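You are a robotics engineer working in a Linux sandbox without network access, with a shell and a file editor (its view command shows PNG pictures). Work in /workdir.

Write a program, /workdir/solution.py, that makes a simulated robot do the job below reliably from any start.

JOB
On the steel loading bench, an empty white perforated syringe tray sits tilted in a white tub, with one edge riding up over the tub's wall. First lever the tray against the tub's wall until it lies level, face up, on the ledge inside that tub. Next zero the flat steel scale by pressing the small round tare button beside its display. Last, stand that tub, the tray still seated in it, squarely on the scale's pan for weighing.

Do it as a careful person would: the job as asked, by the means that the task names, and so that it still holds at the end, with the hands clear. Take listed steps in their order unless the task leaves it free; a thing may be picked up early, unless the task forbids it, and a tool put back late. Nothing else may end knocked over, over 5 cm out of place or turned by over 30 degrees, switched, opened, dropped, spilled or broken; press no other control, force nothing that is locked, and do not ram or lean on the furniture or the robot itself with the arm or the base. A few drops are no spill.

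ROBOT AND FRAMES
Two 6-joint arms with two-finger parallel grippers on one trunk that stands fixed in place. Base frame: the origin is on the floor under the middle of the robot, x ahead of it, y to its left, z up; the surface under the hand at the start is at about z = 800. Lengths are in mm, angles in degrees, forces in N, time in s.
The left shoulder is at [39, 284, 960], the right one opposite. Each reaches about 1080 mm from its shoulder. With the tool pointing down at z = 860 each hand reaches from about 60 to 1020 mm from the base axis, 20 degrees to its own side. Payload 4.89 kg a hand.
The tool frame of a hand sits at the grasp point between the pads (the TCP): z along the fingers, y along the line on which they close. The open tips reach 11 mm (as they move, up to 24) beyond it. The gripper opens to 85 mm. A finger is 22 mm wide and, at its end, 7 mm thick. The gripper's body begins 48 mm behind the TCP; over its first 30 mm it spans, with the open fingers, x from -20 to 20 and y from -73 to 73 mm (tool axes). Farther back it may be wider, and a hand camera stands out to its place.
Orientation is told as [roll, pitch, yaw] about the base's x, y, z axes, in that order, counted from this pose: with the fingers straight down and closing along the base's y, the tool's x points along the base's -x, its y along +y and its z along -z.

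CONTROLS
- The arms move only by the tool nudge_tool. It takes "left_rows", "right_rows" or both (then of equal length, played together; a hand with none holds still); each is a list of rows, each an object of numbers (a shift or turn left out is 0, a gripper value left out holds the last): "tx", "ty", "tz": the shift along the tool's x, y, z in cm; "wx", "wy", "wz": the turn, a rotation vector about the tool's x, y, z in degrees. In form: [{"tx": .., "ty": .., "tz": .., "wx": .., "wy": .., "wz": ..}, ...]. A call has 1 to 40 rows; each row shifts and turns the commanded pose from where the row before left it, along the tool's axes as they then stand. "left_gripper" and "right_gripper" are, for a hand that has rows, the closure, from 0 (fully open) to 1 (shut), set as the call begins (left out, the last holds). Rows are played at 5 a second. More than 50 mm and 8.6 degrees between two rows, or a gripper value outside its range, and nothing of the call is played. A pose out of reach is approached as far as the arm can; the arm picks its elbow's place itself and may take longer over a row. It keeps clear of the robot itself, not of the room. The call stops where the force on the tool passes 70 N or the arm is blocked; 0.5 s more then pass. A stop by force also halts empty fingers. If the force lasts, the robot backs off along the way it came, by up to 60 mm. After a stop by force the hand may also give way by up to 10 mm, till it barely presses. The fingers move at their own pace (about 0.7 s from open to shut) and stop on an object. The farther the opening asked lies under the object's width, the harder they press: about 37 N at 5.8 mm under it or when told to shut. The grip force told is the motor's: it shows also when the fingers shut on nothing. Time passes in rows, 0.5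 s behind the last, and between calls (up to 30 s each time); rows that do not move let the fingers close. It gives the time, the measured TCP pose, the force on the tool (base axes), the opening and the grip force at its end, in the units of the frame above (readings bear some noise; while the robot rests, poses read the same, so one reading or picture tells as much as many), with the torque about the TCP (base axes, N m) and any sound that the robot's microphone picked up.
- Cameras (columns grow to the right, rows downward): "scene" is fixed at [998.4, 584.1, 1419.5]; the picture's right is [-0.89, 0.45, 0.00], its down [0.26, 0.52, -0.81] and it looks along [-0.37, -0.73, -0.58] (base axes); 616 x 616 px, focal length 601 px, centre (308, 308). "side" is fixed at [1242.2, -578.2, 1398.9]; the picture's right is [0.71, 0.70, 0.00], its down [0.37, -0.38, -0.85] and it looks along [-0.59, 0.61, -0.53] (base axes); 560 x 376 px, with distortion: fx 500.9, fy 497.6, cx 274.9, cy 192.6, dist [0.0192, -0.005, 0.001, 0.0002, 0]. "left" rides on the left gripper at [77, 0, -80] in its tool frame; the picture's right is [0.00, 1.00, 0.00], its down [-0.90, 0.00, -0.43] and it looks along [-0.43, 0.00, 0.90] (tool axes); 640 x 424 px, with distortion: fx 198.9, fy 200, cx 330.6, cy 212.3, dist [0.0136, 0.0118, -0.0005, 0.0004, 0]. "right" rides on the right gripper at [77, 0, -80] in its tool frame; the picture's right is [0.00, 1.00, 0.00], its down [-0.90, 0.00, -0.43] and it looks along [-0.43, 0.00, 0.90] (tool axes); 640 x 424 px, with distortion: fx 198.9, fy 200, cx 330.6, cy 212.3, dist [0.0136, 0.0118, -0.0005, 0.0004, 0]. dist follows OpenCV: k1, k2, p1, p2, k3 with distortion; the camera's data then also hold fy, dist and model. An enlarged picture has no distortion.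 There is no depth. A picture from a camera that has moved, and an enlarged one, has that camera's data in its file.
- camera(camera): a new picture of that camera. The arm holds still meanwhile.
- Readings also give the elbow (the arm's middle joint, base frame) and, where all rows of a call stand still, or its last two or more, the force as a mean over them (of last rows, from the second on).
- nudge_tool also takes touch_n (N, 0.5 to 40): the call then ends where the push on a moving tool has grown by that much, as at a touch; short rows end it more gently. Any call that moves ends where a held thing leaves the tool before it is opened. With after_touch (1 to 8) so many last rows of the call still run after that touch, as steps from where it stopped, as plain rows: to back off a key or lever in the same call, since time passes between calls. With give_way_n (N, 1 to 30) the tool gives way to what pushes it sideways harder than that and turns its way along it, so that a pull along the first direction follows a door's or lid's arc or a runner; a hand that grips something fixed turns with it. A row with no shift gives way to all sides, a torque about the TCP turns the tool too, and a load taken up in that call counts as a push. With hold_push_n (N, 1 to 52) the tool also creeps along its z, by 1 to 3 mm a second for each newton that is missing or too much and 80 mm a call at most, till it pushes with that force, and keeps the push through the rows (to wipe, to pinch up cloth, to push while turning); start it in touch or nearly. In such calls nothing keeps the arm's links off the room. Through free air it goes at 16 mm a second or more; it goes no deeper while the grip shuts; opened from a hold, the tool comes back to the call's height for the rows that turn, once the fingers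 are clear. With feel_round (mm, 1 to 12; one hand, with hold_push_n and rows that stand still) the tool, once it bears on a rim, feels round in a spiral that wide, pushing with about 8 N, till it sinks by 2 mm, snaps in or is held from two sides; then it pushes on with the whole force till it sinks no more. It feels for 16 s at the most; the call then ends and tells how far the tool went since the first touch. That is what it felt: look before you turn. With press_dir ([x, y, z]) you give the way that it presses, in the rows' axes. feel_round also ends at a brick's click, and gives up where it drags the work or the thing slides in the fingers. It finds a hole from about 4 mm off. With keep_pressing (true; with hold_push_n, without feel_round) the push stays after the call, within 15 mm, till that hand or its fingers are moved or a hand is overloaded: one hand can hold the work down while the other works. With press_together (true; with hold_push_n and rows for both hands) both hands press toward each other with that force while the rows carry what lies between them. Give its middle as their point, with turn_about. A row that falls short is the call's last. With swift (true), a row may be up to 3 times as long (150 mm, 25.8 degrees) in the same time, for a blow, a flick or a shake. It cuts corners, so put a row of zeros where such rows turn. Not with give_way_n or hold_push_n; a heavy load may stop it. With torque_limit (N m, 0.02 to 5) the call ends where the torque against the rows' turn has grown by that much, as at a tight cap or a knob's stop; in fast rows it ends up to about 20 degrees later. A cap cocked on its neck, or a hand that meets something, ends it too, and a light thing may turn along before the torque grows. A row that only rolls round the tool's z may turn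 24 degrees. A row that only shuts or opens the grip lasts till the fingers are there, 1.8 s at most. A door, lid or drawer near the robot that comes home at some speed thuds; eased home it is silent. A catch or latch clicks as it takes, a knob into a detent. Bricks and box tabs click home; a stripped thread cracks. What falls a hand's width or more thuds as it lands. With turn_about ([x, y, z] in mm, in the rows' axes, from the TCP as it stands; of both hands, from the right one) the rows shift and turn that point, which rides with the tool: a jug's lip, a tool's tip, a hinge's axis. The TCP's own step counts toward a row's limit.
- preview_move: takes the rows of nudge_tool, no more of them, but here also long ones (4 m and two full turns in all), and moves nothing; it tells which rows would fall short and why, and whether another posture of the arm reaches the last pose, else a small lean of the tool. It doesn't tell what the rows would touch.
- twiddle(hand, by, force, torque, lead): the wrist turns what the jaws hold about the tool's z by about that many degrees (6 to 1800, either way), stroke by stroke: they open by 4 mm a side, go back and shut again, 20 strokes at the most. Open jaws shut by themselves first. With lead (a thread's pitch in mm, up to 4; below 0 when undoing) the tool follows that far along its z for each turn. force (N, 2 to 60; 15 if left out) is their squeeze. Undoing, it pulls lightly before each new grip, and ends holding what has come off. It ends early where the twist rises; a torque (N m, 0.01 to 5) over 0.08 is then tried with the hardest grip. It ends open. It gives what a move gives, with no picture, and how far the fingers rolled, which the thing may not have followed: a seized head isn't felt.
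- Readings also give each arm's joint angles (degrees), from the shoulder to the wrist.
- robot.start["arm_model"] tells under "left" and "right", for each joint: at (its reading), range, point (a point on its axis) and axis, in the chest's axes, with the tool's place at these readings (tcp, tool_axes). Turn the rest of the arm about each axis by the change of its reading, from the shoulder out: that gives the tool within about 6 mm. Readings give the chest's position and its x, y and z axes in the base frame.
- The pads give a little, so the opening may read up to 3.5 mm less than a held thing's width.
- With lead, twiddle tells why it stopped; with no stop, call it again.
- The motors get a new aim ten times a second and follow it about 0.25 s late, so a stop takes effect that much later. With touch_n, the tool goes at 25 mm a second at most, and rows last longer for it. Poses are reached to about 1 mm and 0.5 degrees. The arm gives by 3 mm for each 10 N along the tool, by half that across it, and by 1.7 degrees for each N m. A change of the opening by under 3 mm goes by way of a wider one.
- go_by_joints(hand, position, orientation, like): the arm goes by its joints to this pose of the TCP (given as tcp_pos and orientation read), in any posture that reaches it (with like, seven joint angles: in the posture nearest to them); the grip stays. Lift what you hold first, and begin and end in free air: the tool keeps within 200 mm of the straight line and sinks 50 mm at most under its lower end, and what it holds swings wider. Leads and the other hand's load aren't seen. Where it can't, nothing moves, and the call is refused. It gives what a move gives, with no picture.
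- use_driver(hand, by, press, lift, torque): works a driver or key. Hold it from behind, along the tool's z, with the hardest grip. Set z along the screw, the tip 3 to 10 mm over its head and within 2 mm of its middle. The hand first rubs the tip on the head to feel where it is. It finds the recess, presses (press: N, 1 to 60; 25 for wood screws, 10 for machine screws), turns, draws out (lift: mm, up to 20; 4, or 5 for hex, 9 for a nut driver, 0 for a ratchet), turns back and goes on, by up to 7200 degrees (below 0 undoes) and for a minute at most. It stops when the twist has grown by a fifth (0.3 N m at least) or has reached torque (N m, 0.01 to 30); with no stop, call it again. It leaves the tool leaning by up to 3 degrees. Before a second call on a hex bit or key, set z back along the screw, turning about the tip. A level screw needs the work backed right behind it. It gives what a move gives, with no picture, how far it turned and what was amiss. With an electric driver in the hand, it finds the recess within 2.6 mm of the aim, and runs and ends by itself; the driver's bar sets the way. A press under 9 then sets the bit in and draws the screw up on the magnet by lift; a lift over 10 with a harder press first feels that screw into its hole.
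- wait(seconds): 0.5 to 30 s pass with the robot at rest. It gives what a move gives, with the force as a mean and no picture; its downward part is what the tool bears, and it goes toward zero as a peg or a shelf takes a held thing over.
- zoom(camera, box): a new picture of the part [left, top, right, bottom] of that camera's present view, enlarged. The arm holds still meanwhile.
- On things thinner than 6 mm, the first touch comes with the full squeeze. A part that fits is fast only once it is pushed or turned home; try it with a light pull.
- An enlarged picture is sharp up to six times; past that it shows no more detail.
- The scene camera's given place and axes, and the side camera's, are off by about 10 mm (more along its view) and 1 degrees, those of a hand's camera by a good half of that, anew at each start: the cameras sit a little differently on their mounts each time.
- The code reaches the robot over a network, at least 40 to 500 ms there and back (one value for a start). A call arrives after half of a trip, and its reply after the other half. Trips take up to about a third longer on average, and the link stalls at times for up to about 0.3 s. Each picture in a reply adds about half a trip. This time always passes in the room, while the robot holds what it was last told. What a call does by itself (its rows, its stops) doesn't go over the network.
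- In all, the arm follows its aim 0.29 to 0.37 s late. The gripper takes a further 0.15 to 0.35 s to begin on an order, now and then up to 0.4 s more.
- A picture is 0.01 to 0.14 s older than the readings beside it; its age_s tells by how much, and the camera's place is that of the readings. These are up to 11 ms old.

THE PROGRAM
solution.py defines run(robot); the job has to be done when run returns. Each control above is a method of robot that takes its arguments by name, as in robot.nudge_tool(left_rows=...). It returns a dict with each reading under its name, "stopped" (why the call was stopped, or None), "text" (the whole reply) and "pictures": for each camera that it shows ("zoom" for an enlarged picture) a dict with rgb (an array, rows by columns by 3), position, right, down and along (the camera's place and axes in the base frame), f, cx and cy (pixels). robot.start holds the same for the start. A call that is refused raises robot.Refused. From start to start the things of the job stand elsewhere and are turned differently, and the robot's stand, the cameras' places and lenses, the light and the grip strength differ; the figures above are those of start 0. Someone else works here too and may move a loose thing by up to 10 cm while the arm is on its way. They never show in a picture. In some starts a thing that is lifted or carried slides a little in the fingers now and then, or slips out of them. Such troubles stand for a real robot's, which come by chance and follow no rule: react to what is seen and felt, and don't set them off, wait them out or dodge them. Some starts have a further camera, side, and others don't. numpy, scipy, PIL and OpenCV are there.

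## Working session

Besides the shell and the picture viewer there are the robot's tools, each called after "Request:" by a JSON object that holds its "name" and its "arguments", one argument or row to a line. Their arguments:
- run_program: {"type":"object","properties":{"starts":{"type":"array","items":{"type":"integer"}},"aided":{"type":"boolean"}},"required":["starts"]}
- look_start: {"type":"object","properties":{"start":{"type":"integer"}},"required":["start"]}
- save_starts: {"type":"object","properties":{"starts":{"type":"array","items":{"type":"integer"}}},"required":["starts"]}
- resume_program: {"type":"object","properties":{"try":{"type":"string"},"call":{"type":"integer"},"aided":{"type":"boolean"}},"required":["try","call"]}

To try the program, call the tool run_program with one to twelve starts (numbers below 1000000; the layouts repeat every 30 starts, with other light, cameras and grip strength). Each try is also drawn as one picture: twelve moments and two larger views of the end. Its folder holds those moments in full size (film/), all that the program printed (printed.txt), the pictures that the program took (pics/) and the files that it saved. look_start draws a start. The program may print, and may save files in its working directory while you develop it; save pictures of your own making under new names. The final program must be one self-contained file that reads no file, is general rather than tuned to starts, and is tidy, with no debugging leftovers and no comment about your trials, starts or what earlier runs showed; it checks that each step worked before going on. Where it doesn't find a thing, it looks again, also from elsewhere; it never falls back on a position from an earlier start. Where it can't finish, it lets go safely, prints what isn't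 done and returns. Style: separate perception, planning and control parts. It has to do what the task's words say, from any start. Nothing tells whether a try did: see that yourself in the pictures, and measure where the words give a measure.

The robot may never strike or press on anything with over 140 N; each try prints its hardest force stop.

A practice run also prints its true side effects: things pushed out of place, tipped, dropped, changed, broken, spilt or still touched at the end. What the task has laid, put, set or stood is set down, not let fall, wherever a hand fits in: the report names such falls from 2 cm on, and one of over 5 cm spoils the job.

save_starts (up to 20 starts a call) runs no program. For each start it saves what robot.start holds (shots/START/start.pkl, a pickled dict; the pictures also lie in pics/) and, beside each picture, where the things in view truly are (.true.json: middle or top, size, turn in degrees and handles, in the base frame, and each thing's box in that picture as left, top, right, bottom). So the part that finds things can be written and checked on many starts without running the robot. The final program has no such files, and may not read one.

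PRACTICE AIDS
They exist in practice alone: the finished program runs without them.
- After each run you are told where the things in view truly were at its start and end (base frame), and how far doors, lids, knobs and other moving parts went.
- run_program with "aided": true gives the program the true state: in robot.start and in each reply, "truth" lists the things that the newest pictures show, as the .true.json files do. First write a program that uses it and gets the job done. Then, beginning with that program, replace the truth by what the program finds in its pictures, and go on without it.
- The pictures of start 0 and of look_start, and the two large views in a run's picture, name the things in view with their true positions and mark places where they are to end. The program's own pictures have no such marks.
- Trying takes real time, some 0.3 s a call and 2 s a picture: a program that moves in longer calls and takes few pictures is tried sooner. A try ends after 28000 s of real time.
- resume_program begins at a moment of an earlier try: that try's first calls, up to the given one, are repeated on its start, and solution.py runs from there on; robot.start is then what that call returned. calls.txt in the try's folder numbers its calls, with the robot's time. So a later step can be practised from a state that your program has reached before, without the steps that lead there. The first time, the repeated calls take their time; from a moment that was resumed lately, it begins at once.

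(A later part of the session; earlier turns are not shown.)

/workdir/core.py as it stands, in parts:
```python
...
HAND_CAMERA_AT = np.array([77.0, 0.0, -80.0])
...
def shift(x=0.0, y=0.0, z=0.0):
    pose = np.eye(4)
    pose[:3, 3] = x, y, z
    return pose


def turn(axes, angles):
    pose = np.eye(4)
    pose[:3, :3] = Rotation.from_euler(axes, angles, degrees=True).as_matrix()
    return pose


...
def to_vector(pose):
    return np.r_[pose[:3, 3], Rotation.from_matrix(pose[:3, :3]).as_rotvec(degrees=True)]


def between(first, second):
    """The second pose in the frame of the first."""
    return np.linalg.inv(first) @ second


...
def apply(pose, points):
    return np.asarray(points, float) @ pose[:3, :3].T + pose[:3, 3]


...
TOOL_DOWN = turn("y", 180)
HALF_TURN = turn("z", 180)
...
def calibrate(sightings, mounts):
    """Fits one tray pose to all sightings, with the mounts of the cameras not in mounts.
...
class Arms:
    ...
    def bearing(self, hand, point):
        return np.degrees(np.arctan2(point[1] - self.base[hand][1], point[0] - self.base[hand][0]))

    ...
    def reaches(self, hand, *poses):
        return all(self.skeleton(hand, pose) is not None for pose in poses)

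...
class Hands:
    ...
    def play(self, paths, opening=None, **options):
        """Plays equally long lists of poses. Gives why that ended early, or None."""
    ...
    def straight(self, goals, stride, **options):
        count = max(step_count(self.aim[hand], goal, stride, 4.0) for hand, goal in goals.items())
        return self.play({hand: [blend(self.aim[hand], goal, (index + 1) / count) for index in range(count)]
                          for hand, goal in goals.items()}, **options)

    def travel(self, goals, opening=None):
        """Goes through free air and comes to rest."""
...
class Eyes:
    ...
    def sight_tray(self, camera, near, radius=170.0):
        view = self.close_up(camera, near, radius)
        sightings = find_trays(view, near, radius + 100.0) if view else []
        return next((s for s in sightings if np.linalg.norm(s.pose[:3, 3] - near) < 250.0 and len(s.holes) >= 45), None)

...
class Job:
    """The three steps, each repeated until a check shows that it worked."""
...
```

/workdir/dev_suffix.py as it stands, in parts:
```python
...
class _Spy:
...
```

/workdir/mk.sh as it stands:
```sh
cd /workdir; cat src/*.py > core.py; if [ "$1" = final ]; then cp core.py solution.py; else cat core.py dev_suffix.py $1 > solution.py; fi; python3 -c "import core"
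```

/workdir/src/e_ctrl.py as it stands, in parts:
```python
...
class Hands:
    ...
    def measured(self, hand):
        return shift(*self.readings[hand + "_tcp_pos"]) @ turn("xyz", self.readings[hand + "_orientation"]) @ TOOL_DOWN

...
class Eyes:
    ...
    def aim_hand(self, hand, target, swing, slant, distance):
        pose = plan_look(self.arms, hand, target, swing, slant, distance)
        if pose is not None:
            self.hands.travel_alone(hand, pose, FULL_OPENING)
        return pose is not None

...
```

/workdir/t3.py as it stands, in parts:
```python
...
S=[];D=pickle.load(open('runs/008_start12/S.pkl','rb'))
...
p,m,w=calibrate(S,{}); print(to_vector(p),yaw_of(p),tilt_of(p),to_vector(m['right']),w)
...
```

```bash
cd /workdir && cat src/e_ctrl.py src/f_job.py dev_suffix.py
```

```text
# ======================================================================================
# Control
# ======================================================================================

STRADDLE_OPENING = 22.0
RIM_GAPS = (7.0, 17.0)                # what the opening reads with the flange in the fingers


class Failure(Exception):
    """A step that could not be done."""


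class Hands:
    """Plays tool poses as rows and keeps track of the commanded poses."""

    def __init__(self, robot, arms):
        self.robot, self.arms = robot, arms
        self.readings = robot.start
        self.aim = {hand: self.measured(hand) for hand in HANDS}

    def measured(self, hand):
        return shift(*self.readings[hand + "_tcp_pos"]) @ turn("xyz", self.readings[hand + "_orientation"]) @ TOOL_DOWN

    def force(self, hand):
        return np.array(self.readings[hand + "_wrist_force"])

    def holds_rim(self, hand):
        return (RIM_GAPS[0] < self.readings[hand + "_finger_gap"] < RIM_GAPS[1]
                and self.readings[hand + "_grip_force"] > 5.0)

    def rows(self, paths):
        arguments = {}
        for hand, path in paths.items():
            steps = [to_vector(between(a, b)) / [10, 10, 10, 1, 1, 1] for a, b in zip([self.aim[hand], *path], path)]
            arguments[hand + "_rows"] = [dict(zip(("tx", "ty", "tz", "wx", "wy", "wz"), step.tolist())) for step in steps]
        return arguments

    def play(self, paths, opening=None, **options):
        """Plays equally long lists of poses. Gives why that ended early, or None."""
        if opening is not None:
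            options.update({hand + "_gripper": 1.0 - opening / FULL_OPENING for hand in paths})
        for first in range(0, max(map(len, paths.values())), 40):
            part = {hand: path[first:first + 40] for hand, path in paths.items()}
            self.readings = self.robot.nudge_tool(**self.rows(part), **options)
            stopped = self.readings["stopped"]
            for hand, path in part.items():
                distance, angle = separation(path[-1], self.measured(hand))
                if self.readings["stopped"] or distance > 8.0 or angle > 4.0:
                    self.aim[hand], stopped = self.measured(hand), stopped or "fell short"
                else:
                    self.aim[hand] = path[-1]
            if stopped:
                return stopped
        return None

    def can_play(self, paths):
        return "fall short" not in self.robot.preview_move(**self.rows(paths))["text"]

    def straight(self, goals, stride, **options):
        count = max(step_count(self.aim[hand], goal, stride, 4.0) for hand, goal in goals.items())
        return self.play({hand: [blend(self.aim[hand], goal, (index + 1) / count) for index in range(count)]
                          for hand, goal in goals.items()}, **options)

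    def travel(self, goals, opening=None):
        """Goes through free air and comes to rest."""
        for _ in range(3):
            paths = self.arms.free_paths(self.aim, goals)
            stopped = self.play({hand: path + path[-1:] * 2 for hand, path in paths.items()}, opening)
            if not stopped:
                return
        raise Failure("a hand could not get to its place (%s)" % stopped)

    def set_opening(self, hands, opening):
        self.play({hand: [self.aim[hand]] * 5 for hand in hands}, opening)

    def rise(self, hands, height):
        """Lifts the hands that are under this height, drawing back those that are stretched out."""
        goals = {}
        for hand in hands:
            pose = self.aim[hand]
            if pose[2, 3] < height - 1.0:
                back = -turn("z", self.arms.bearing(hand, pose[:3, 3]))[:2, 0]
                tries = [shift(*(back * distance), height - pose[2, 3]) @ pose for distance in range(0, 121, 15)]
                goals[hand] = next((goal for goal in tries if self.arms.reaches(hand, goal)), tries[-1])
        if goals:
            self.straight(goals, 25.0)

    def park(self, hands=HANDS):
        away = [hand for hand in hands if separation(self.aim[hand], rest_pose(hand))[0] > 5.0]
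        if away:
            self.rise(away, NOMINAL_BENCH_Z + 220.0)
            self.travel({hand: rest_pose(hand) for hand in away})

    def travel_alone(self, hand, goal, opening):
        """Moves the other hand out of the way and comes to the goal from above."""
        self.park([other for other in HANDS if other != hand])
        clear = NOMINAL_BENCH_Z + 190.0
        if np.linalg.norm((goal - self.aim[hand])[:2, 3]) > 30.0:
            self.rise([hand], clear)
        self.travel({hand: goal}, opening)


class Eyes:
    """Takes pictures, hands them to the perception and keeps the cameras' calibration."""

    def __init__(self, robot, arms, hands):
        self.robot, self.arms, self.hands = robot, arms, hands
        self.mounts = {}
        self.bench_z = NOMINAL_BENCH_Z
        self.first_pictures = robot.start["pictures"]
        self.fixed = [camera for camera in ("scene", "side") if camera in self.first_pictures]

    def view_of(self, camera, picture):
        return View(camera, picture, self.mounts.get(camera, np.eye(4)))

    def whole(self, camera):
        return self.view_of(camera, self.robot.camera(camera=camera)["pictures"][camera])

    def close_up(self, camera, target, radius):
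        """An enlarged view of the surroundings of a point, or None if that is out of sight."""
        view = self.view_of(camera, self.first_pictures[camera])
        if camera in HANDS:
            view.pose = self.hands.measured(camera) @ HAND_CAMERA @ self.mounts.get(camera, np.eye(4))
        if not view.contains(view.project(target)):
            return None
        ring = [target + apply(turn("z", yaw), [radius, 0.0, z]) for yaw in range(0, 360, 30) for z in (-20.0, 20.0)]
        pixels, size = view.project(ring), view.log_rgb.shape[1::-1]
        box = np.r_[np.maximum(pixels.min(axis=0), 0), np.minimum(pixels.max(axis=0), size)]
        return self.view_of(camera, self.robot.zoom(camera=camera, box=box.astype(int).tolist())["pictures"]["zoom"])

    def aim_hand(self, hand, target, swing, slant, distance):
        pose = plan_look(self.arms, hand, target, swing, slant, distance)
        if pose is not None:
            self.hands.travel_alone(hand, pose, FULL_OPENING)
        return pose is not None

    def survey(self):
        """Views of the whole bench: from the fixed cameras first, then from the hands."""
        for camera in self.fixed:
            yield self.whole(camera)
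        for (x, y, slant), hand in itertools.product(((550.0, 200.0, 20.0), (800.0, 50.0, 30.0), (750.0, 400.0, 30.0)), HANDS):
            if self.aim_hand(hand, np.array([x, y * SIDE[hand], self.bench_z]), 0.0, slant, 480.0):
                yield self.whole(hand)

    def sight_tray(self, camera, near, radius=170.0):
        view = self.close_up(camera, near, radius)
        sightings = find_trays(view, near, radius + 100.0) if view else []
        return next((s for s in sightings if np.linalg.norm(s.pose[:3, 3] - near) < 250.0 and len(s.holes) >= 45), None)

    def search_tilted_tray(self):
        for view in self.survey():
            for sighting in find_trays(view, (650.0, 0.0, self.bench_z + 105.0), (450.0, 800.0)):
                if len(sighting.holes) >= 70 and tilt_of(sighting.pose) > 5.0:
                    return sighting.pose
        raise Failure("no tilted tray was found")

    def calibrate_on_tray(self):
        """Views the tilted tray from several sides, learns how the cameras sit, and gives its pose."""
        for attempt in range(4):
            middle = self.search_tilted_tray()[:3, 3]
            lead, other = self.arms.nearest_first(middle)
            sightings = []
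            for hand, swing, slant in ((other, 0.0, 35.0), (lead, -45.0, 42.0), (lead, 0.0, 8.0), (lead, 45.0, 42.0)):
                if self.aim_hand(hand, middle, swing + 10.0 * attempt, slant, 270.0):
                    sightings.append(self.sight_tray(hand, middle, 185.0))
                seen = {sighting.view.camera for sighting in sightings if sighting}
                sightings += [self.sight_tray(camera, middle) for camera in self.fixed if camera not in seen]
            sightings = [sighting for sighting in sightings if sighting]
            cameras = [sighting.view.camera for sighting in sightings]
            if cameras.count(lead) == 3 and other in cameras:
                tray, mounts, miss = calibrate(sightings, {})
                if miss < 0.6 and all(np.all(np.less(separation(np.eye(4), mounts[hand]), (30.0, 3.0))) for hand in HANDS):
                    self.mounts, self.bench_z = mounts, low_edge(tray)[2] - LEDGE_HEIGHT
                    return tray
            self.hands.park()
        raise Failure("the views of the tray did not agree")

    def glance_at_tray(self, near, cameras):
        """The tray's pose from the first of these cameras that shows it, or None. No arm moves."""
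        for camera in cameras:
            sighting = self.sight_tray(camera, near[:3, 3]) if camera in self.mounts else None
            if sighting:
                return facing(sighting, near[:3, 0]).pose
        return None

    def locate_tray(self, near):
        """Takes a hand's camera to where the tray last was and measures its pose."""
        for swing, slant, distance in ((0.0, 35.0, 280.0), (30.0, 25.0, 380.0), (-30.0, 25.0, 380.0)):
            for hand in self.arms.nearest_first(near[:3, 3]):
                if self.aim_hand(hand, near[:3, 3], swing, slant, distance):
                    sighting = self.sight_tray(hand, near[:3, 3], 0.7 * distance)
                    if sighting:
                        return sighting.pose
        raise Failure("the tray is out of sight")

    def glance_at_scale(self, near, cameras):
        """The scale's pose from the first of these cameras that shows it, or None. No arm moves."""
        middle = apply(near, (DISPLAY_MIDDLE + BUTTON_TOP) / 2 * [1, 1, 0])
        for camera in cameras:
            view = self.close_up(camera, middle, 130.0) if camera in self.mounts else None
            scale = find_scale(view, middle, 220.0) if view else None
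            if scale is not None:
                return scale
        return None

    def scale_guesses(self, near):
        if near is not None:
            yield near
            self.hands.park()
        for view in self.survey():
            rough = spot_scale(view, (700.0, 0.0, self.bench_z + SCALE_HEIGHT), (450.0, 800.0))
            if rough is not None:
                yield rough

    def locate_scale(self, near=None):
        """Takes a hand's camera to the display and measures the scale's pose; also gives that hand."""
        for guess in self.scale_guesses(near):
            target = apply(guess, BUTTON_TOP)
            hand = self.arms.nearest_first(target)[0]
            for swing, slant in ((0.0, 25.0), (30.0, 40.0), (-30.0, 10.0)):
                scale = self.glance_at_scale(guess, [hand]) if self.aim_hand(hand, target, swing, slant, 300.0) else None
                if scale is not None:
                    return scale, hand
        raise Failure("the scale was not found")


class Job:
    """The three steps, each repeated until a check shows that it worked."""

    def __init__(self, robot):
        self.arms = Arms(robot.start)
        self.hands = Hands(robot, self.arms)
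        self.eyes = Eyes(robot, self.arms, self.hands)
        self.tray = None
        self.scale = None

    @staticmethod
    def has_moved(known, seen):
        return seen is not None and np.any(np.greater(separation(known, seen), (4.0, 1.5)))

    # ---- Step 1: lever the tray onto the ledge ---------------------------------------

    def tray_rests_on(self, ground_z):
        return tilt_of(self.tray) < 1.5 and abs(tub_under(self.tray)[2, 3] - ground_z) < 4.0

    def seat_tray(self):
        self.tray = self.eyes.calibrate_on_tray()
        for attempt in range(6):
            self.lever_once(overrun=5.0 + 2.0 * attempt)
            self.tray = self.eyes.locate_tray(self.tray)
            if self.tray_rests_on(self.eyes.bench_z):
                return
        raise Failure("the tray still rides on the wall")

    def lever_once(self, overrun):
        plan = plan_lever(self.arms, self.tray, overrun)
        if plan is None:
            raise Failure("the tray is out of reach")
        hand, hover, stroke = plan
        self.hands.travel_alone(hand, hover, 0.0)
        if self.has_moved(self.tray, self.eyes.glance_at_tray(self.tray, ["scene", hand, "side"])):
            return
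        if not self.hands.straight({hand: stroke[0]}, 5.0, touch_n=5.0):
            self.hands.play({hand: stroke[1:]}, touch_n=10.0)
            self.tray = shift(*(self.hands.aim[hand] - stroke[1])[:2, 3], -15.0) @ self.tray
        self.hands.rise([hand], hover[2, 3])

    # ---- Step 2: tare ----------------------------------------------------------------

    def tare_scale(self):
        self.scale, hand = self.eyes.locate_scale()
        for _ in range(4):
            before, pressed = self.scale, self.press_once()
            self.scale, hand = self.eyes.locate_scale(self.scale)
            if pressed and not self.has_moved(before, self.scale):
                view = self.eyes.close_up(hand, apply(self.scale, DISPLAY_MIDDLE), 60.0)
                if view is None or display_reads_zero(view, self.scale) is not False:
                    return
        raise Failure("the tare button did not take")

    def press_once(self):
        plan = plan_press(self.arms, self.scale)
        if plan is None:
            raise Failure("the tare button is out of reach")
        hand, contact = plan
        self.hands.travel_alone(hand, shift(z=90.0) @ contact, 0.0)
        if self.has_moved(self.scale, self.eyes.glance_at_scale(self.scale, [hand, "scene", "side"])):
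            return False
        if self.hands.straight({hand: shift(z=6.0) @ contact}, 10.0, touch_n=5.0):
            return False
        heights = [*np.arange(5.0, -9.0, -1.0), -3.0, 7.0, 22.0]
        stopped = self.hands.play({hand: [shift(z=z) @ contact for z in heights]}, touch_n=8.0, after_touch=3)
        return bool(stopped)

    # ---- Step 3: stand the tub on the pan --------------------------------------------

    def tub_is_on_pan(self):
        offset = between(self.scale, tub_under(self.tray))
        return (self.tray_rests_on(self.scale[2, 3]) and np.all(abs(offset[:2, 3]) < 8.0)
                and abs(wrapped(yaw_of(offset), 180.0)) < 3.5)

    def weigh_tub(self):
        self.tray = self.eyes.locate_tray(self.tray)
        for _ in range(6):
            self.carry_once()
            self.tray = self.eyes.locate_tray(self.tray)
            if self.tub_is_on_pan():
                return
        raise Failure("the tub does not stand squarely on the pan")

    def carry_once(self):
        plan = plan_carry(self.arms, tub_under(self.tray), self.scale)
        if plan is None:
            raise Failure("the two hands cannot take the tub to the pan")
        tub, grips = plan
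        hands = self.hands
        hands.park()
        hands.travel({hand: backed_off(tub @ grips[hand]) for hand in HANDS}, STRADDLE_OPENING)
        if self.has_moved(self.tray, self.eyes.glance_at_tray(self.tray, [*HANDS, "scene", "side"])):
            return
        if not hands.straight({hand: tub @ grips[hand] for hand in HANDS}, 4.0, touch_n=5.0):
            hands.set_opening(HANDS, 0.0)
            if all(map(hands.holds_rim, HANDS)):
                def move(way, stride, **options):
                    path = subdivide(way, stride, 3.0)
                    return hands.play({hand: [pose @ grips[hand] for pose in path] for hand in HANDS}, **options)
                route = carry_route(tub, self.scale)
                move([tub, route[0]], 8.0)
                self.eyes.glance_at_tray(route[0] @ shift(z=85), ["left"]); self.eyes.glance_at_tray(route[0] @ shift(z=85), ["right"])
                move(route[:2], 20.0)
                for c in (*HANDS, "scene", "side"):
                    self.eyes.glance_at_tray(route[1] @ shift(z=85), [c]); self.eyes.glance_at_scale(self.scale, [c])
                move(route[1:], 20.0)
                self.eyes.glance_at_tray(route[2] @ shift(z=85), ["left"])
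                move([route[-1], self.scale @ shift(z=6.0)], 5.0, touch_n=4.0)
                move([self.scale @ shift(z=6.0), self.scale @ shift(z=-4.0)], 0.8, touch_n=3.0)
                self.tray = self.scale @ shift(z=85)
            hands.set_opening(HANDS, STRADDLE_OPENING)
        hands.straight({hand: backed_off(hands.aim[hand]) for hand in HANDS}, 10.0)
        hands.park()


def run(robot):
    job = Job(robot)
    job.seat_tray()
    job.tare_scale()
    job.weigh_tub()
    job.hands.park()


# ---------------- DEV LOGGING ----------------
import time as _time
_log=open('log.txt','w')
def _L(*a): print(*a,file=_log,flush=True)
def _f(x):
    if isinstance(x,Sighting): return 'S(%s,%d,%s)'%(x.view.camera,len(x.holes),_f(x.pose))
    if isinstance(x,np.ndarray) and x.shape==(4,4): return '[%.1f %.1f %.1f y%.1f t%.1f]'%(*x[:3,3],yaw_of(x),tilt_of(x))
    if isinstance(x,np.ndarray): return str(np.round(x,1).tolist())
    if isinstance(x,dict): return '{'+', '.join('%s:%s'%(k,_f(v)) for k,v in x.items())+'}'
    if isinstance(x,(tuple,list)): return '('+', '.join(map(_f,x[:4]))+('..' if len(x)>4 else '')+')'
    if isinstance(x,(float,np.floating)): return '%.2f'%x
    if isinstance(x,(str,int,bool,np.bool_)) or x is None: return str(x)
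    return '_'
def _wrap(owner,name,args=False):
    g=owner.get(name) if isinstance(owner,dict) else getattr(owner,name,None)
    if g is None: return
    def w(*a,**k):
        r=g(*a,**k); _L('  >',name,' '.join(_f(x) for x in a if isinstance(x,(str,list))) if args else '','=',_f(r)); return r
    if isinstance(owner,dict): owner[name]=w
    else: setattr(owner,name,w)
for _n in ('sight_tray','glance_at_scale'): _wrap(Eyes,_n,True)
for _n in ('search_tilted_tray','calibrate_on_tray'): _wrap(Eyes,_n)
for _n in ('calibrate','plan_carry','plan_drag','display_reads_zero','spot_scale'): _wrap(globals(),_n)
for _n in ('seat_tray','tare_scale','weigh_tub','press_once','carry_once','lever_once','drag_once','tub_is_on_pan'): _wrap(Job,_n)
class _Spy:
    def __init__(s,r): s.r=r; s.start=r.start; s.Refused=r.Refused; s.n=0; s.T={}
    def __getattr__(s,name):
        g=getattr(s.r,name)
        def w(**k):
            r=g(**k); s.n+=1
            if 'clock' in r:
                hs=[h for h in HANDS if h+'_rows' in k] or HANDS
                extra={a:b for a,b in r.items() if not a.startswith(('left_','right_','chest','left joints','right joints')) and a not in('text','clock','truth','pictures','stopped')}
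                _L(s.n,name[:5],r['clock'],{a:(len(b) if isinstance(b,list) else round(b,2)) for a,b in k.items()},*['| %s %s F%s T%s g%s/%s'%(r[h+'_tcp_pos'],r[h+'_orientation'],r[h+'_wrist_force'],r[h+'_torque'],r[h+'_finger_gap'],r[h+'_grip_force']) for h in hs],'STOP '+r['stopped'] if r['stopped'] else '','EXTRA '+str(extra) if extra else '')
            else:
                _L(s.n,name,k.get('camera',''),k.get('box',''),r['text'] if name=='preview_move' else '')
                for t in r.get('truth') or []:
                    if t['name'] in('empty syringe tray','empty syringe tub','kitchen scale pan'):
                        v=(t.get('centre',t.get('top')),t['yaw'],t.get('tilt'))
                        if s.T.get(t['name'])!=v: s.T[t['name']]=v; _L('   TRUE',t['name'][-4:],*v)
            return r
        return w
_run=run
def run(robot):
    t=_time.process_time()
    _run(_Spy(robot))
    _L('cpu',_time.process_time()-t)
```

```bash
cd /workdir && cat x_cal.py t3.py tools_common.py mont.py; ls runs; cat shots/12/pics/*scene*.true.json | head -120
```

```text
def run(robot):
    import pickle
    job=Job(_Spy(robot)); e=job.eyes; h=job.hands
    m=e.search_tilted_tray()[:3,3]; S=[]
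    for swing,slant,off in [(-45,42,0),(-45,42,20),(-20,42,20),(0,42,0),(0,42,0),(0,8,0),(0,25,0),(0,55,0),(20,42,-20),(45,42,-20),(45,42,0),(45,30,15),(70,50,-15),(0,42,0)]:
        p=plan_look(job.arms,'right',m,swing,slant,270.)
        c=apply(p,HAND_CAMERA_AT); p=shift(*c)@turn('z',off)@shift(*-c)@p
        h.travel_alone('right',p,85.)
        s=e.sight_tray('right',m,185.); s.view.log_rgb=None
        S.append((s.view.stated_pose,s.view.matrix,s.pose,s.holes,s.pixels,h.measured('right'),p))
    pickle.dump(S,open('S.pkl','wb'))
    # finger tip reach
    for op in (0.,22.):
        P=shift(330,-520,840)@TOOL_DOWN
        h.travel({'right':shift(z=200)@P},op); h.straight({'right':P},20)
        h.straight({'right':shift(z=-25)@P},0.7,touch_n=3.)
        h.play({'right':[h.aim['right']]*4}); h.straight({'right':shift(z=200)@P},20)
from tools_common import *
from core import *
import sys
np.set_printoptions(suppress=True,precision=2,linewidth=150)
S=[];D=pickle.load(open('runs/008_start12/S.pkl','rb'))
for st,K,pose,holes,px,meas,aim in D:
    v=View.__new__(View); v.camera='right'; v.matrix=K; v.stated_pose=v.pose=st; S.append(Sighting(v,pose,holes,px))
p,m,w=calibrate(S,{}); print(to_vector(p),yaw_of(p),tilt_of(p),to_vector(m['right']),w)
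for s,d in zip(S,D):
    q=s.view.stated_pose@m['right']@between(s.view.pose,facing(s,p[:3,0]).pose)
    print(len(s.holes),to_vector(between(p,q)),to_vector(between(d[5]@HAND_CAMERA,d[0])),to_vector(between(d[6],d[5])))
import pickle, json, glob, os, numpy as np, cv2
def load(s):
    d=pickle.load(open(f'shots/{s}/start.pkl','rb'))
    T={}
    for f in glob.glob(f'shots/{s}/pics/*.true.json'):
        for t in json.load(open(f))['things']: T.setdefault(t['name'],t)
    return d,T
def picfile(run,n):
    calls=[int(l.split()[0]) for l in open(f'runs/{run}/calls.txt') if l.split()[3] in('camera','zoom')]
    fs=sorted(f for f in glob.glob(f'runs/{run}/pics/*.png') if '/000_' not in f)
    return fs[len(fs)-len(calls)+calls.index(n)]
def pic(run,n):
    f=picfile(run,n)
    p=json.load(open(f[:-4]+'.json')); p['rgb']=cv2.imread(f)[:,:,::-1].copy(); return p
import sys,cv2,numpy as np
out=sys.argv[1]; cols=int(sys.argv[2]); w=int(sys.argv[3]); fs=sys.argv[4:]
ims=[cv2.imread(f) for f in fs]
h=max(int(i.shape[0]*w/max(i.shape[1],i.shape[0])) for i in ims)
T=[]
for i,f in zip(ims,fs):
    s=min(w/i.shape[1],h/i.shape[0]); j=cv2.resize(i,None,fx=s,fy=s,interpolation=cv2.INTER_AREA)[:h,:w]
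    t=np.zeros((h,w,3),np.uint8); t[:j.shape[0],:j.shape[1]]=j; cv2.putText(t,f.replace('runs/','').replace('pics/','')[-34:-4],(4,14),0,.45,(0,255,255),1); T.append(t)
while len(T)%cols: T.append(np.zeros_like(T[0]))
cv2.imwrite(out,np.vstack([np.hstack(T[i:i+cols]) for i in range(0,len(T),cols)]))
003_start14
003_start25
004_start1
005_start1
006_start1
007_start12
008_start12
{"time_s": 0.0, "things": [{"name": "empty syringe tray", "centre": [500.0, -230.0, 900.0], "size": [240.0, 212.0, 19.0], "yaw": 58.0, "tilt": 12, "foot_top_z": [866.0, 933.0], "box": [187, 155, 328, 270]}, {"name": "seat of tub A438", "top": [547.0, -154.0, 866.0], "size": [246.0, 218.0], "yaw": 58.0}, {"name": "tare button", "centre": [844.0, 92.0, 819.0], "handles": [[844.0, 92.0, 821.0]], "moves": "slides", "axis": [0.0, 0.0, -1.0], "now": -0.0, "shut_open": [0.0, 2.0], "box": [322, 412, 332, 422]}, {"name": "empty syringe tub", "centre": [547.0, -154.0, 848.0], "size": [270.0, 242.0, 97.0], "yaw": 58.0, "tilt": 0, "foot_top_z": [800.0, 897.0], "box": [198, 178, 363, 315]}, {"name": "kitchen scale pan", "top": [988.0, 170.0, 818.0], "size": [216.0, 240.0], "yaw": -90.0}, {"name": "sponge", "centre": [660.0, 200.0, 816.0], "corners": [[693.0, 157.0, 803.0], [687.0, 247.0, 803.0], [627.0, 243.0, 803.0], [633.0, 153.0, 817.0]], "top_z": 832.0, "box": [392, 334, 452, 384]}, {"name": "magnifying glass", "centre": [665.0, 395.0, 809.0], "size": [190.0, 83.0, 18.0], "yaw": -85.0, "tilt": 0, "foot_top_z": [800.0, 818.0], "handles": [[661.0, 442.0, 809.0]], "box": [472, 373, 586, 426]}, {"name": "batch card", "centre": [780.0, 420.0, 800.0], "size": [127.0, 76.0, 0.0], "yaw": -86.0, "tilt": 0, "foot_top_z": [800.0, 800.0], "box": [483, 436, 570, 506]}]}
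```

View /workdir/start0/pics/000_scene.png

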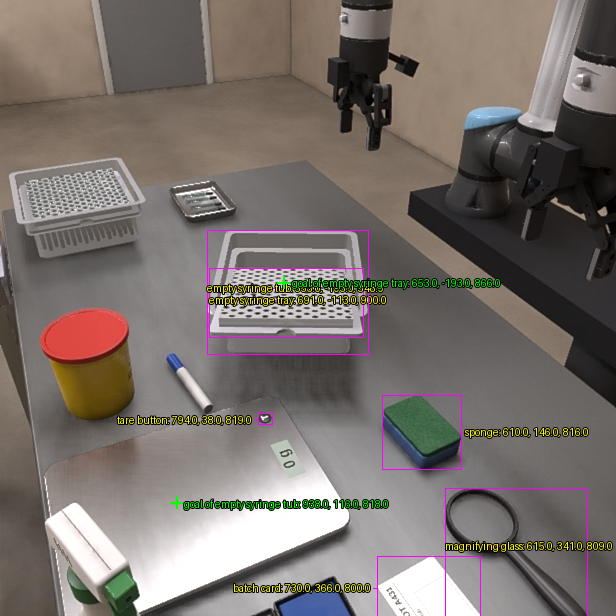

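```bash
cd /workdir && python3 - <<'E'
s=open('x_cal.py').read()
s=s.replace("        c=apply(p,HAND_CAMERA_AT); p=shift(*c)@turn('z',off)@shift(*-c)@p\n","        if p is None: continue\n        c=apply(p,HAND_CAMERA_AT); p=shift(*c)@turn('z',off)@shift(*-c)@p\n        if not job.arms.reaches('right',p): continue\n        print(len(S),swing,slant,off)\n")
s=s.replace("s=e.sight_tray('right',m,185.); s.view.log_rgb=None","s=e.sight_tray('right',m,185.)\n        if s is None: continue")
open('x_cal.py','w').write(s)
E
sh mk.sh x_cal.py
```

```text
(no output)
```

Request:
{"name": "run_program", "arguments": {
  "starts": [12],
  "aided": true
}}

```text
start 12: the program ran to its end; ended at 67 s after 38 calls; force stops 0; side effects: none; picture: runs/009_start12/film.png
truly, at the start (base frame, mm): empty syringe tray middle [500.0, -230.0, 900.0], turned 58.0 degrees; seat of tub A438 top [547.0, -154.0, 866.0], turned 58.0 degrees; tare button middle [844.0, 92.0, 819.0], slid to -0.0 (shut 0.0, open 2.0); empty syringe tub middle [547.0, -154.0, 848.0], turned 58.0 degrees; kitchen scale pan top [988.0, 170.0, 818.0], turned -90.0 degrees; sponge middle [660.0, 200.0, 816.0]; magnifying glass middle [665.0, 395.0, 809.0], turned -85.0 degrees; batch card middle [780.0, 420.0, 800.0], turned -86.0 degrees
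truly, at the end (base frame, mm): empty syringe tray middle [500.0, -230.0, 900.0], turned 58.0 degrees; seat of tub A438 top [547.0, -154.0, 866.0], turned 58.0 degrees; tare button middle [844.0, 92.0, 819.0], slid to -0.0 (shut 0.0, open 2.0); empty syringe tub middle [547.0, -154.0, 848.0], turned 58.0 degrees; kitchen scale pan top [988.0, 170.0, 818.0], turned -90.0 degrees; right bench drawer middle [528.0, -448.0, 673.0], slid to 0.0 (shut 0.0, open 340.0); magnifying glass middle [665.0, 395.0, 809.0], turned -85.0 degrees
truly, parts that move: tare button slides from 0 (shut) to 2 (open) mm: -0 at the start, -0 to -0 on the way, -0 at the end; right bench drawer slides from 0 (shut) to 340 (open) mm: 0 at the start, 0 to 0 on the way, 0 at the end
0 -45 42 0
1 -45 42 20
2 -20 42 20
3 0 42 0
4 0 42 0
5 0 8 0
6 0 25 0
7 20 42 -20
8 45 42 -20
9 45 42 0
10 45 30 15
11 70 50 -15
12 0 42 0
```

```bash
cd /workdir && sed -i 's/008_start12/009_start12/' t3.py && python3 t3.py && tail -12 runs/009_start12/log.txt | sed 's/ T\[[^]]*\]//g' | cut -c1-260
```

```text
[ 501.01 -227.75  908.19   -5.98   10.7    58.2 ] 58.41108210494471 11.734531698795136 [-1.26 -2.18 -5.56 -0.09  0.16  0.  ] 0.3798150089980891
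160 [ 0.09  0.01 -0.33 -0.03 -0.05 -0.01] [ 0.48 -0.85  0.1   0.05  0.03 -0.01] [ 0.18 -0.35 -0.91 -0.11 -0.1   0.15]
160 [-0.04 -0.13  0.   -0.05 -0.03 -0.01] [ 0.59 -0.69 -0.22 -0.    0.03 -0.03] [ 0.47 -0.54 -0.15  0.09 -0.   -0.02]
160 [ 0.1  -0.16 -0.13 -0.05 -0.04 -0.01] [ 0.33 -0.54 -0.13  0.04  0.09 -0.03] [-0.05  0.65  0.28 -0.01 -0.2  -0.19]
160 [ 0.11 -0.15  0.03 -0.06 -0.03 -0.02] [ 0.51 -0.45  0.18  0.05  0.07 -0.05] [-1.04  1.63 -0.42 -0.01 -0.2  -0.19]
160 [ 0.08 -0.17  0.04 -0.06 -0.03 -0.02] [ 0.51 -0.63  0.24 -0.05  0.06 -0.05] [-1.04  1.63 -0.42 -0.01 -0.1  -0.19]
135 [ 0.06 -0.25 -0.5  -0.02 -0.09  0.  ] [ 0.51 -0.68  0.75 -0.02  0.08 -0.1 ] [-0.41  0.5   0.21  0.    0.   -0.02]
158 [-0.02  0.14 -0.32  0.02  0.02  0.02] [ 0.21 -0.88  0.38  0.    0.1  -0.08] [ 0.3   0.99 -0.17  0.2  -0.1  -0.02]
160 [ 0.2   0.02  0.19 -0.   -0.03  0.01] [ 0.46 -0.28 -0.02 -0.02  0.07 -0.04] [ 0.75  0.03  0.15 -0.11  0.2  -0.02]
160 [ 0.1   0.14 -0.    0.02 -0.02  0.02] [ 0.79 -0.46  0.46  0.01  0.03 -0.05] [-0.21  0.28 -0.67  0.14  0.1  -0.1 ]
160 [ 0.1   0.02 -0.08  0.02 -0.03  0.01] [ 0.71 -0.6   0.67 -0.04  0.04 -0.08] [-0.14  0.98 -0.14  0.09 -0.2   0.15]
159 [ 0.2  -0.05 -0.21  0.03  0.    0.02] [ 0.6  -0.46  0.85  0.01  0.05 -0.02] [ 0.12  0.86  0.28  0.26 -0.   -0.11]
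160 [-0.1  -0.01 -0.11  0.03 -0.02  0.04] [ 0.4  -0.38  0.76  0.01  0.12 -0.03] [ 3.08  1.19 -1.06  0.15  0.    0.06]
160 [ 0.06 -0.11 -0.25 -0.04 -0.03 -0.03] [ 0.13 -0.74  0.48  0.    0.11 -0.02] [ 0.26 -0.39 -0.84  0.14 -0.2   0.07]
28 zoom right [151, 0, 515, 238] 
  > sight_tray right = S(right,160,[505.8 -224.9 906.4 y58.2 t11.8])
29 nudge 34.3 {'right_rows': 9, 'right_gripper': 1.0} | [328.6, -520.9, 1040.3] [-0.2, -0.2, 0.0] F[-0.4, 0.9, 1.7] g0.0/23.1  
30 nudge 37.0 {'right_rows': 10} | [330.2, -520.2, 840.3] [-0.2, -0.2, 0.0] F[0.0, 0.2, 0.5] g0.0/23.8  
31 nudge 45.0 {'right_rows': 36, 'touch_n': 3.0} | [329.7, -520.2, 815.4] [-0.2, -0.2, 0.0] F[0.0, -0.2, 0.8] g0.0/23.2  
32 nudge 46.5 {'right_rows': 4} | [329.7, -520.3, 815.5] [-0.2, -0.2, 0.0] F[0.6, 0.5, 1.3] g0.0/23.9  
33 nudge 49.6 {'right_rows': 12} | [329.4, -519.6, 1042.4] [-0.2, -0.2, 0.0] F[0.8, 0.7, 0.8] g0.0/23.3  
34 nudge 51.5 {'right_rows': 3, 'right_gripper': 0.74} | [329.5, -519.5, 1042.4] [-0.2, -0.2, 0.0] F[0.2, -0.1, -0.1] g21.8/0.0  
35 nudge 54.2 {'right_rows': 10} | [328.7, -520.5, 843.1] [0.0, 0.0, 0.0] F[-0.4, 0.2, 0.2] g21.8/0.1  
36 nudge 62.2 {'right_rows': 36, 'touch_n': 3.0} | [329.4, -520.0, 816.1] [-0.1, -0.1, 0.0] F[-0.6, -0.8, 0.7] g21.8/0.0  
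37 nudge 63.7 {'right_rows': 4} | [329.4, -520.0, 816.1] [-0.1, -0.1, 0.0] F[-0.6, -0.7, 0.1] g21.8/0.1  
38 nudge 66.8 {'right_rows': 12} | [330.4, -517.9, 1042.2] [-0.2, -0.1, 0.0] F[-0.1, 0.9, 0.5] g21.8/0.0  
```

```bash
cd /workdir && cat >> t3.py <<'E'
print('subsets')
for sub in [(0,5,9),(0,6,9),(1,6,8),(1,3,8),(1,8),(0,9),(1,6,10),(0,6,8),(1,6,11),(2,6,7),(0,3,9),(0,1,6,8,9)]:
    p2,m2,w=calibrate([S[i] for i in sub],{}); print(sub,to_vector(between(p,p2 if p2[:3,0]@p[:3,0]>0 else p2@HALF_TURN)),to_vector(between(m['right'],m2['right'])),round(w,2))
E
python3 t3.py | sed -n '/subsets/,$p'
```

```text
subsets
(0, 5, 9) [ 0.24  0.04 -0.19 -0.09 -0.04  0.28] [-0.71 -0.06 -0.05 -0.01  0.23 -0.2 ] 0.21
(0, 6, 9) [ 0.03  0.14  0.5   0.01 -0.03  0.03] [ 0.02  0.6  -0.42  0.    0.02 -0.01] 0.08
(1, 6, 8) [-0.33  0.54  0.74  0.03  0.02 -0.14] [ 0.78  0.67 -0.81  0.05 -0.13  0.08] 0.08
(1, 3, 8) [-4.21 -0.35 17.75 -0.06  0.06  0.21] [ -1.12  15.29 -10.41   0.09   0.17  -0.14] 0.06
(1, 8) [ 0.13  0.48 -1.34  0.02  0.03 -0.15] [ 0.83 -1.03  0.51  0.06 -0.14  0.07] 0.05
(0, 9) [ 0.34  0.18 -1.3   0.03 -0.04 -0.15] [ 0.63 -0.93  0.65  0.   -0.13  0.08] 0.07
(1, 6, 10) [ 0.14  0.12 -1.78  0.14 -0.06 -0.72] [ 1.86 -0.99  1.38 -0.03 -0.53  0.52] 0.12
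(0, 6, 8) [-0.01  0.02  0.01 -0.09 -0.01  0.21] [-0.46  0.12 -0.16 -0.02  0.12 -0.19] 0.08
(1, 6, 11) [-0.14  0.52  0.03  0.09  0.07 -0.36] [ 1.63  0.54 -0.04  0.1  -0.33  0.21] 0.11
(2, 6, 7) [-1.84  0.86  0.12  0.1   0.25  0.12] [-0.43  0.34 -1.51  0.27  0.05 -0.08] 0.15
(0, 3, 9) [-2.46  1.83 -0.98  1.55 -0.03 -7.31] [24.2   0.65  1.48  0.01 -6.19  4.19] 0.15
(0, 1, 6, 8, 9) [-0.08  0.16  0.66  0.03 -0.06 -0.02] [-0.04  0.35 -0.45 -0.05  0.01  0.06] 0.22
```

```bash
cd /workdir && cat > x_tip.py <<'E'
def run(robot):
    job=Job(_Spy(robot)); e=job.eyes; h=job.hands
    for op in (0.,22.):
        P=shift(470,-480,832)@TOOL_DOWN
        h.travel({'right':shift(z=200)@P},op); h.straight({'right':P},20)
        for z in range(4,14):
            h.play({'right':[shift(z=-z)@P]*5})
        h.straight({'right':shift(z=200)@P},20)
E
sh mk.sh x_tip.py
```

```text
(no output)
```

Request:
{"name": "run_program", "arguments": {
  "starts": [12],
  "aided": true
}}

```text
start 12: the program ran to its end; ended at 50 s after 26 calls; force stops 0; side effects: none; picture: runs/010_start12/film.png
truly, at the start (base frame, mm): empty syringe tray middle [500.0, -230.0, 900.0], turned 58.0 degrees; seat of tub A438 top [547.0, -154.0, 866.0], turned 58.0 degrees; tare button middle [844.0, 92.0, 819.0], slid to -0.0 (shut 0.0, open 2.0); empty syringe tub middle [547.0, -154.0, 848.0], turned 58.0 degrees; kitchen scale pan top [988.0, 170.0, 818.0], turned -90.0 degrees; sponge middle [660.0, 200.0, 816.0]; magnifying glass middle [665.0, 395.0, 809.0], turned -85.0 degrees; batch card middle [780.0, 420.0, 800.0], turned -86.0 degrees
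truly, at the end (base frame, mm): empty syringe tray middle [500.0, -230.0, 900.0], turned 58.0 degrees; seat of tub A438 top [547.0, -154.0, 866.0], turned 58.0 degrees; tare button middle [844.0, 92.0, 819.0], slid to -0.0 (shut 0.0, open 2.0); empty syringe tub middle [547.0, -154.0, 848.0], turned 58.0 degrees; kitchen scale pan top [988.0, 170.0, 818.0], turned -90.0 degrees; sponge middle [660.0, 200.0, 816.0]; tip cap middle [677.0, -584.0, 808.0], turned -87.0 degrees; tip cap middle [677.0, -611.0, 808.0], turned -92.0 degrees; sound sample syringe middle [711.0, -582.0, 809.0], turned -87.0 degrees; tip cap middle [677.0, -648.0, 808.0], turned -88.0 degrees; sound sample syringe middle [711.0, -612.0, 809.0], turned -92.0 degrees; magnifying glass middle [665.0, 395.0, 809.0], turned -85.0 degrees; tip cap middle [677.0, -675.0, 808.0], turned -94.0 degrees; steel sample dish middle [710.0, -630.0, 811.0], turned -90.0 degrees; sound sample syringe middle [711.0, -647.0, 809.0], turned -88.0 degrees; cracked sample syringe middle [711.0, -677.0, 809.0], turned -94.0 degrees
truly, parts that move: tare button slides from 0 (shut) to 2 (open) mm: -0 at the start, -0 to -0 on the way, -0 at the end
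```

```bash
cd /workdir && cat runs/010_start12/log.txt | sed 's/ T\[[^]]*\]//g' | cut -c1-200
```

```text
1 nudge 2.3 {'right_rows': 8, 'right_gripper': 1.0} | [469.2, -480.1, 1031.8] [0.1, -0.2, 0.0] F[0.5, -0.5, -0.2] g0.0/23.6  
2 nudge 5.0 {'right_rows': 10} | [469.5, -480.0, 832.7] [0.1, -0.1, 0.0] F[-0.5, 0.9, -0.2] g0.0/23.2  
3 nudge 6.8 {'right_rows': 5} | [469.6, -480.1, 828.4] [0.1, -0.1, 0.0] F[-0.4, 0.6, 0.1] g0.0/23.1  
4 nudge 8.5 {'right_rows': 5} | [469.7, -479.9, 827.2] [0.1, -0.1, 0.0] F[0.8, -0.2, 0.3] g0.0/23.1  
5 nudge 10.2 {'right_rows': 5} | [469.8, -480.0, 826.3] [0.1, -0.1, 0.0] F[-1.4, -0.1, -0.5] g0.0/23.7  
6 nudge 11.9 {'right_rows': 5} | [469.6, -480.0, 825.3] [0.1, -0.1, 0.0] F[-0.3, 0.1, -0.2] g0.0/23.5  
7 nudge 13.6 {'right_rows': 5} | [469.6, -479.8, 824.4] [0.1, -0.1, 0.0] F[-0.1, -0.8, -0.4] g0.0/23.4  
8 nudge 15.3 {'right_rows': 5} | [469.6, -479.7, 823.9] [0.1, -0.1, 0.0] F[0.1, 0.5, 1.1] g0.0/23.1  
9 nudge 17.1 {'right_rows': 5} | [469.9, -480.3, 823.9] [0.2, -0.1, 0.0] F[-0.8, 1.0, 3.0] g0.0/23.2  
10 nudge 18.8 {'right_rows': 5} | [469.9, -480.3, 823.8] [0.1, -0.1, 0.0] F[-0.8, 1.0, 6.3] g0.0/23.3  
11 nudge 20.5 {'right_rows': 5} | [469.9, -480.2, 823.8] [0.1, -0.1, 0.0] F[-2.1, 1.3, 8.7] g0.0/23.8  
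12 nudge 22.2 {'right_rows': 5} | [469.9, -480.2, 823.8] [0.1, -0.1, 0.0] F[-1.4, 1.5, 12.5] g0.0/23.3  
13 nudge 25.1 {'right_rows': 11} | [471.3, -480.5, 1032.5] [0.1, -0.2, 0.0] F[0.5, -0.9, 0.2] g0.0/23.5  
14 nudge 27.1 {'right_rows': 3, 'right_gripper': 0.74} | [471.2, -480.5, 1032.5] [0.1, -0.2, 0.0] F[0.1, 0.1, 0.0] g22.2/0.0  
15 nudge 29.8 {'right_rows': 10} | [469.1, -480.7, 832.5] [0.1, -0.1, 0.0] F[0.6, -0.2, 0.3] g22.2/0.1  
16 nudge 31.5 {'right_rows': 5} | [469.6, -481.6, 828.2] [0.1, -0.2, 0.0] F[0.1, 0.8, 0.0] g22.2/0.1  
17 nudge 33.2 {'right_rows': 5} | [470.4, -481.2, 828.2] [0.1, -0.2, 0.0] F[0.1, 0.7, -0.3] g22.2/0.1  
18 nudge 35.0 {'right_rows': 5} | [470.6, -481.0, 827.0] [0.1, -0.2, 0.0] F[0.0, 0.5, -0.1] g22.2/0.1  
19 nudge 36.7 {'right_rows': 5} | [470.3, -480.5, 826.8] [0.1, -0.2, 0.0] F[0.0, 0.4, 0.4] g22.2/0.2  
20 nudge 38.4 {'right_rows': 5} | [470.0, -480.3, 824.5] [0.1, -0.2, 0.0] F[0.1, 0.0, -0.4] g22.2/0.1  
21 nudge 40.1 {'right_rows': 5} | [470.2, -480.3, 824.0] [0.0, -0.2, 0.0] F[-0.2, -0.1, 0.5] g22.2/0.1  
22 nudge 41.8 {'right_rows': 5} | [470.2, -480.3, 824.0] [0.0, -0.1, 0.0] F[-1.3, 0.1, 5.6] g22.2/0.0  
23 nudge 43.6 {'right_rows': 5} | [470.2, -480.3, 824.0] [0.0, -0.1, 0.0] F[-1.0, 0.3, 4.4] g22.2/0.1  
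24 nudge 45.3 {'right_rows': 5} | [470.2, -480.3, 824.0] [0.0, -0.1, 0.0] F[-1.2, 0.5, 8.0] g22.2/0.1  
25 nudge 47.0 {'right_rows': 5} | [470.2, -480.4, 824.0] [0.0, -0.1, 0.0] F[-1.8, 1.0, 10.9] g22.2/0.5  
26 nudge 49.9 {'right_rows': 11} | [469.5, -480.4, 1033.6] [0.0, -0.2, 0.0] F[0.5, 0.3, 0.8] g22.2/0.0  
```

```bash
cd /workdir && python3 - <<'E'
s=open('src/e_ctrl.py').read()
old=s[s.index("            for hand, swing, slant in ((other, 0.0, 35.0)"):s.index("                seen = {sighting.view.camera")]
new='''            for hand, swing, slant, aside in ((other, 0, 35, 0), (lead, -45, 42, 0), (lead, 0, 25, -70), (lead, 0, 25, 70),
                                              (lead, 45, 42, 0)):
                target = middle + apply(turn("z", self.arms.bearing(hand, middle)), [0.0, aside, 0.0])
                if self.aim_hand(hand, target, swing + 10.0 * attempt, slant, 270.0):
                    sightings.append(self.sight_tray(hand, middle, 185.0))
'''
s=s.replace(old,new).replace("cameras.count(lead) == 3","cameras.count(lead) == 4")
open('src/e_ctrl.py','w').write(s)
s=open('src/f_job.py').read()
s=s.replace('''        heights = [*np.arange(5.0, -9.0, -1.0), -3.0, 7.0, 22.0]
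        stopped = self.hands.play({hand: [shift(z=z) @ contact for z in heights]}, touch_n=8.0, after_touch=3)
        return bool(stopped)''','''        heights = [*np.arange(5.0, -13.0, -1.0), -6.0, 6.0, 22.0]
        self.hands.play({hand: [shift(z=z) @ contact for z in heights]}, touch_n=8.0, after_touch=3)
        self.hands.aim[hand] = self.hands.measured(hand)
        return "click" in str(self.hands.readings.get("heard"))''')
open('src/f_job.py','w').write(s)
E
sh mk.sh
```

```text
(no output)
```

Request:
{"name": "run_program", "arguments": {
  "starts": [12,3],
  "aided": true
}}

```text
start 12: the program crashed; ended at 200 s after 91 calls; force stops 0; side effects: none; picture: runs/011_start12/film.png
truly, at the start (base frame, mm): empty syringe tray middle [500.0, -230.0, 900.0], turned 58.0 degrees; seat of tub A438 top [547.0, -154.0, 866.0], turned 58.0 degrees; tare button middle [844.0, 92.0, 819.0], slid to -0.0 (shut 0.0, open 2.0); empty syringe tub middle [547.0, -154.0, 848.0], turned 58.0 degrees; kitchen scale pan top [988.0, 170.0, 818.0], turned -90.0 degrees; sponge middle [660.0, 200.0, 816.0]; magnifying glass middle [665.0, 395.0, 809.0], turned -85.0 degrees; batch card middle [780.0, 420.0, 800.0], turned -86.0 degrees
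truly, at the end (base frame, mm): empty syringe tray middle [549.0, -152.0, 875.0], turned 59.0 degrees; seat of tub A438 top [547.0, -154.0, 866.0], turned 58.0 degrees; tare button middle [844.0, 92.0, 819.0], slid to -0.0 (shut 0.0, open 2.0); empty syringe tub middle [547.0, -154.0, 848.0], turned 58.0 degrees; kitchen scale pan top [988.0, 170.0, 818.0], turned -90.0 degrees; magnifying glass middle [665.0, 395.0, 809.0], turned -85.0 degrees
truly, parts that move: tare button slides from 0 (shut) to 2 (open) mm: -0 at the start, -0 to -0 on the way, -0 at the end; spray bottle trigger turns from 0 (shut) to 20 (open) degrees: -0 at the start, -0 to -0 on the way, -0 at the end
Traceback (most recent call last):
  File "solution.py", line 1101, in run
    _run(_Spy(robot))
    ~~~~^^^^^^^^^^^^^
  File "solution.py", line 1052, in run
    job.weigh_tub()
    ~~~~~~~~~~~~~^^
  File "solution.py", line 1073, in w
    r=g(*a,**k); _L('  >',name,' '.join(_f(x) for x in a if isinstance(x,(str,list))) if args else '','=',_f(r)); return r
  File "solution.py", line 1014, in weigh_tub
    raise Failure("the tub does not stand squarely on the pan")
<run_path>.Failure: the tub does not stand squarely on the pan

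start 3: the program crashed; ended at 201 s after 91 calls; force stops 0; side effects: none; picture: runs/011_start3/film.png
truly, at the start (base frame, mm): empty syringe tray middle [608.0, -177.0, 900.0], turned -144.0 degrees; seat of tub A438 top [536.0, -229.0, 866.0], turned -144.0 degrees; tare button middle [829.0, 142.0, 819.0], slid to -0.0 (shut 0.0, open 2.0); empty syringe tub middle [536.0, -229.0, 848.0], turned -144.0 degrees; kitchen scale pan top [973.0, 220.0, 818.0], turned -90.0 degrees; sponge middle [645.0, 250.0, 816.0]; magnifying glass middle [650.0, 445.0, 809.0], turned -85.0 degrees; tip cap middle [677.0, -584.0, 808.0], turned -87.0 degrees
truly, at the end (base frame, mm): empty syringe tray middle [540.0, -227.0, 875.0], turned -144.0 degrees; seat of tub A438 top [537.0, -228.0, 866.0], turned -144.0 degrees; tare button middle [829.0, 142.0, 819.0], slid to -0.0 (shut 0.0, open 2.0); empty syringe tub middle [537.0, -228.0, 848.0], turned -144.0 degrees; kitchen scale pan top [973.0, 220.0, 818.0], turned -90.0 degrees; magnifying glass middle [650.0, 445.0, 809.0], turned -85.0 degrees
truly, parts that move: tare button slides from 0 (shut) to 2 (open) mm: -0 at the start, -0 to -0 on the way, -0 at the end
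Traceback (most recent call last):
  File "solution.py", line 1101, in run
    _run(_Spy(robot))
    ~~~~^^^^^^^^^^^^^
  File "solution.py", line 1052, in run
    job.weigh_tub()
    ~~~~~~~~~~~~~^^
  File "solution.py", line 1073, in w
    r=g(*a,**k); _L('  >',name,' '.join(_f(x) for x in a if isinstance(x,(str,list))) if args else '','=',_f(r)); return r
  File "solution.py", line 1014, in weigh_tub
    raise Failure("the tub does not stand squarely on the pan")
<run_path>.Failure: the tub does not stand squarely on the pan
```

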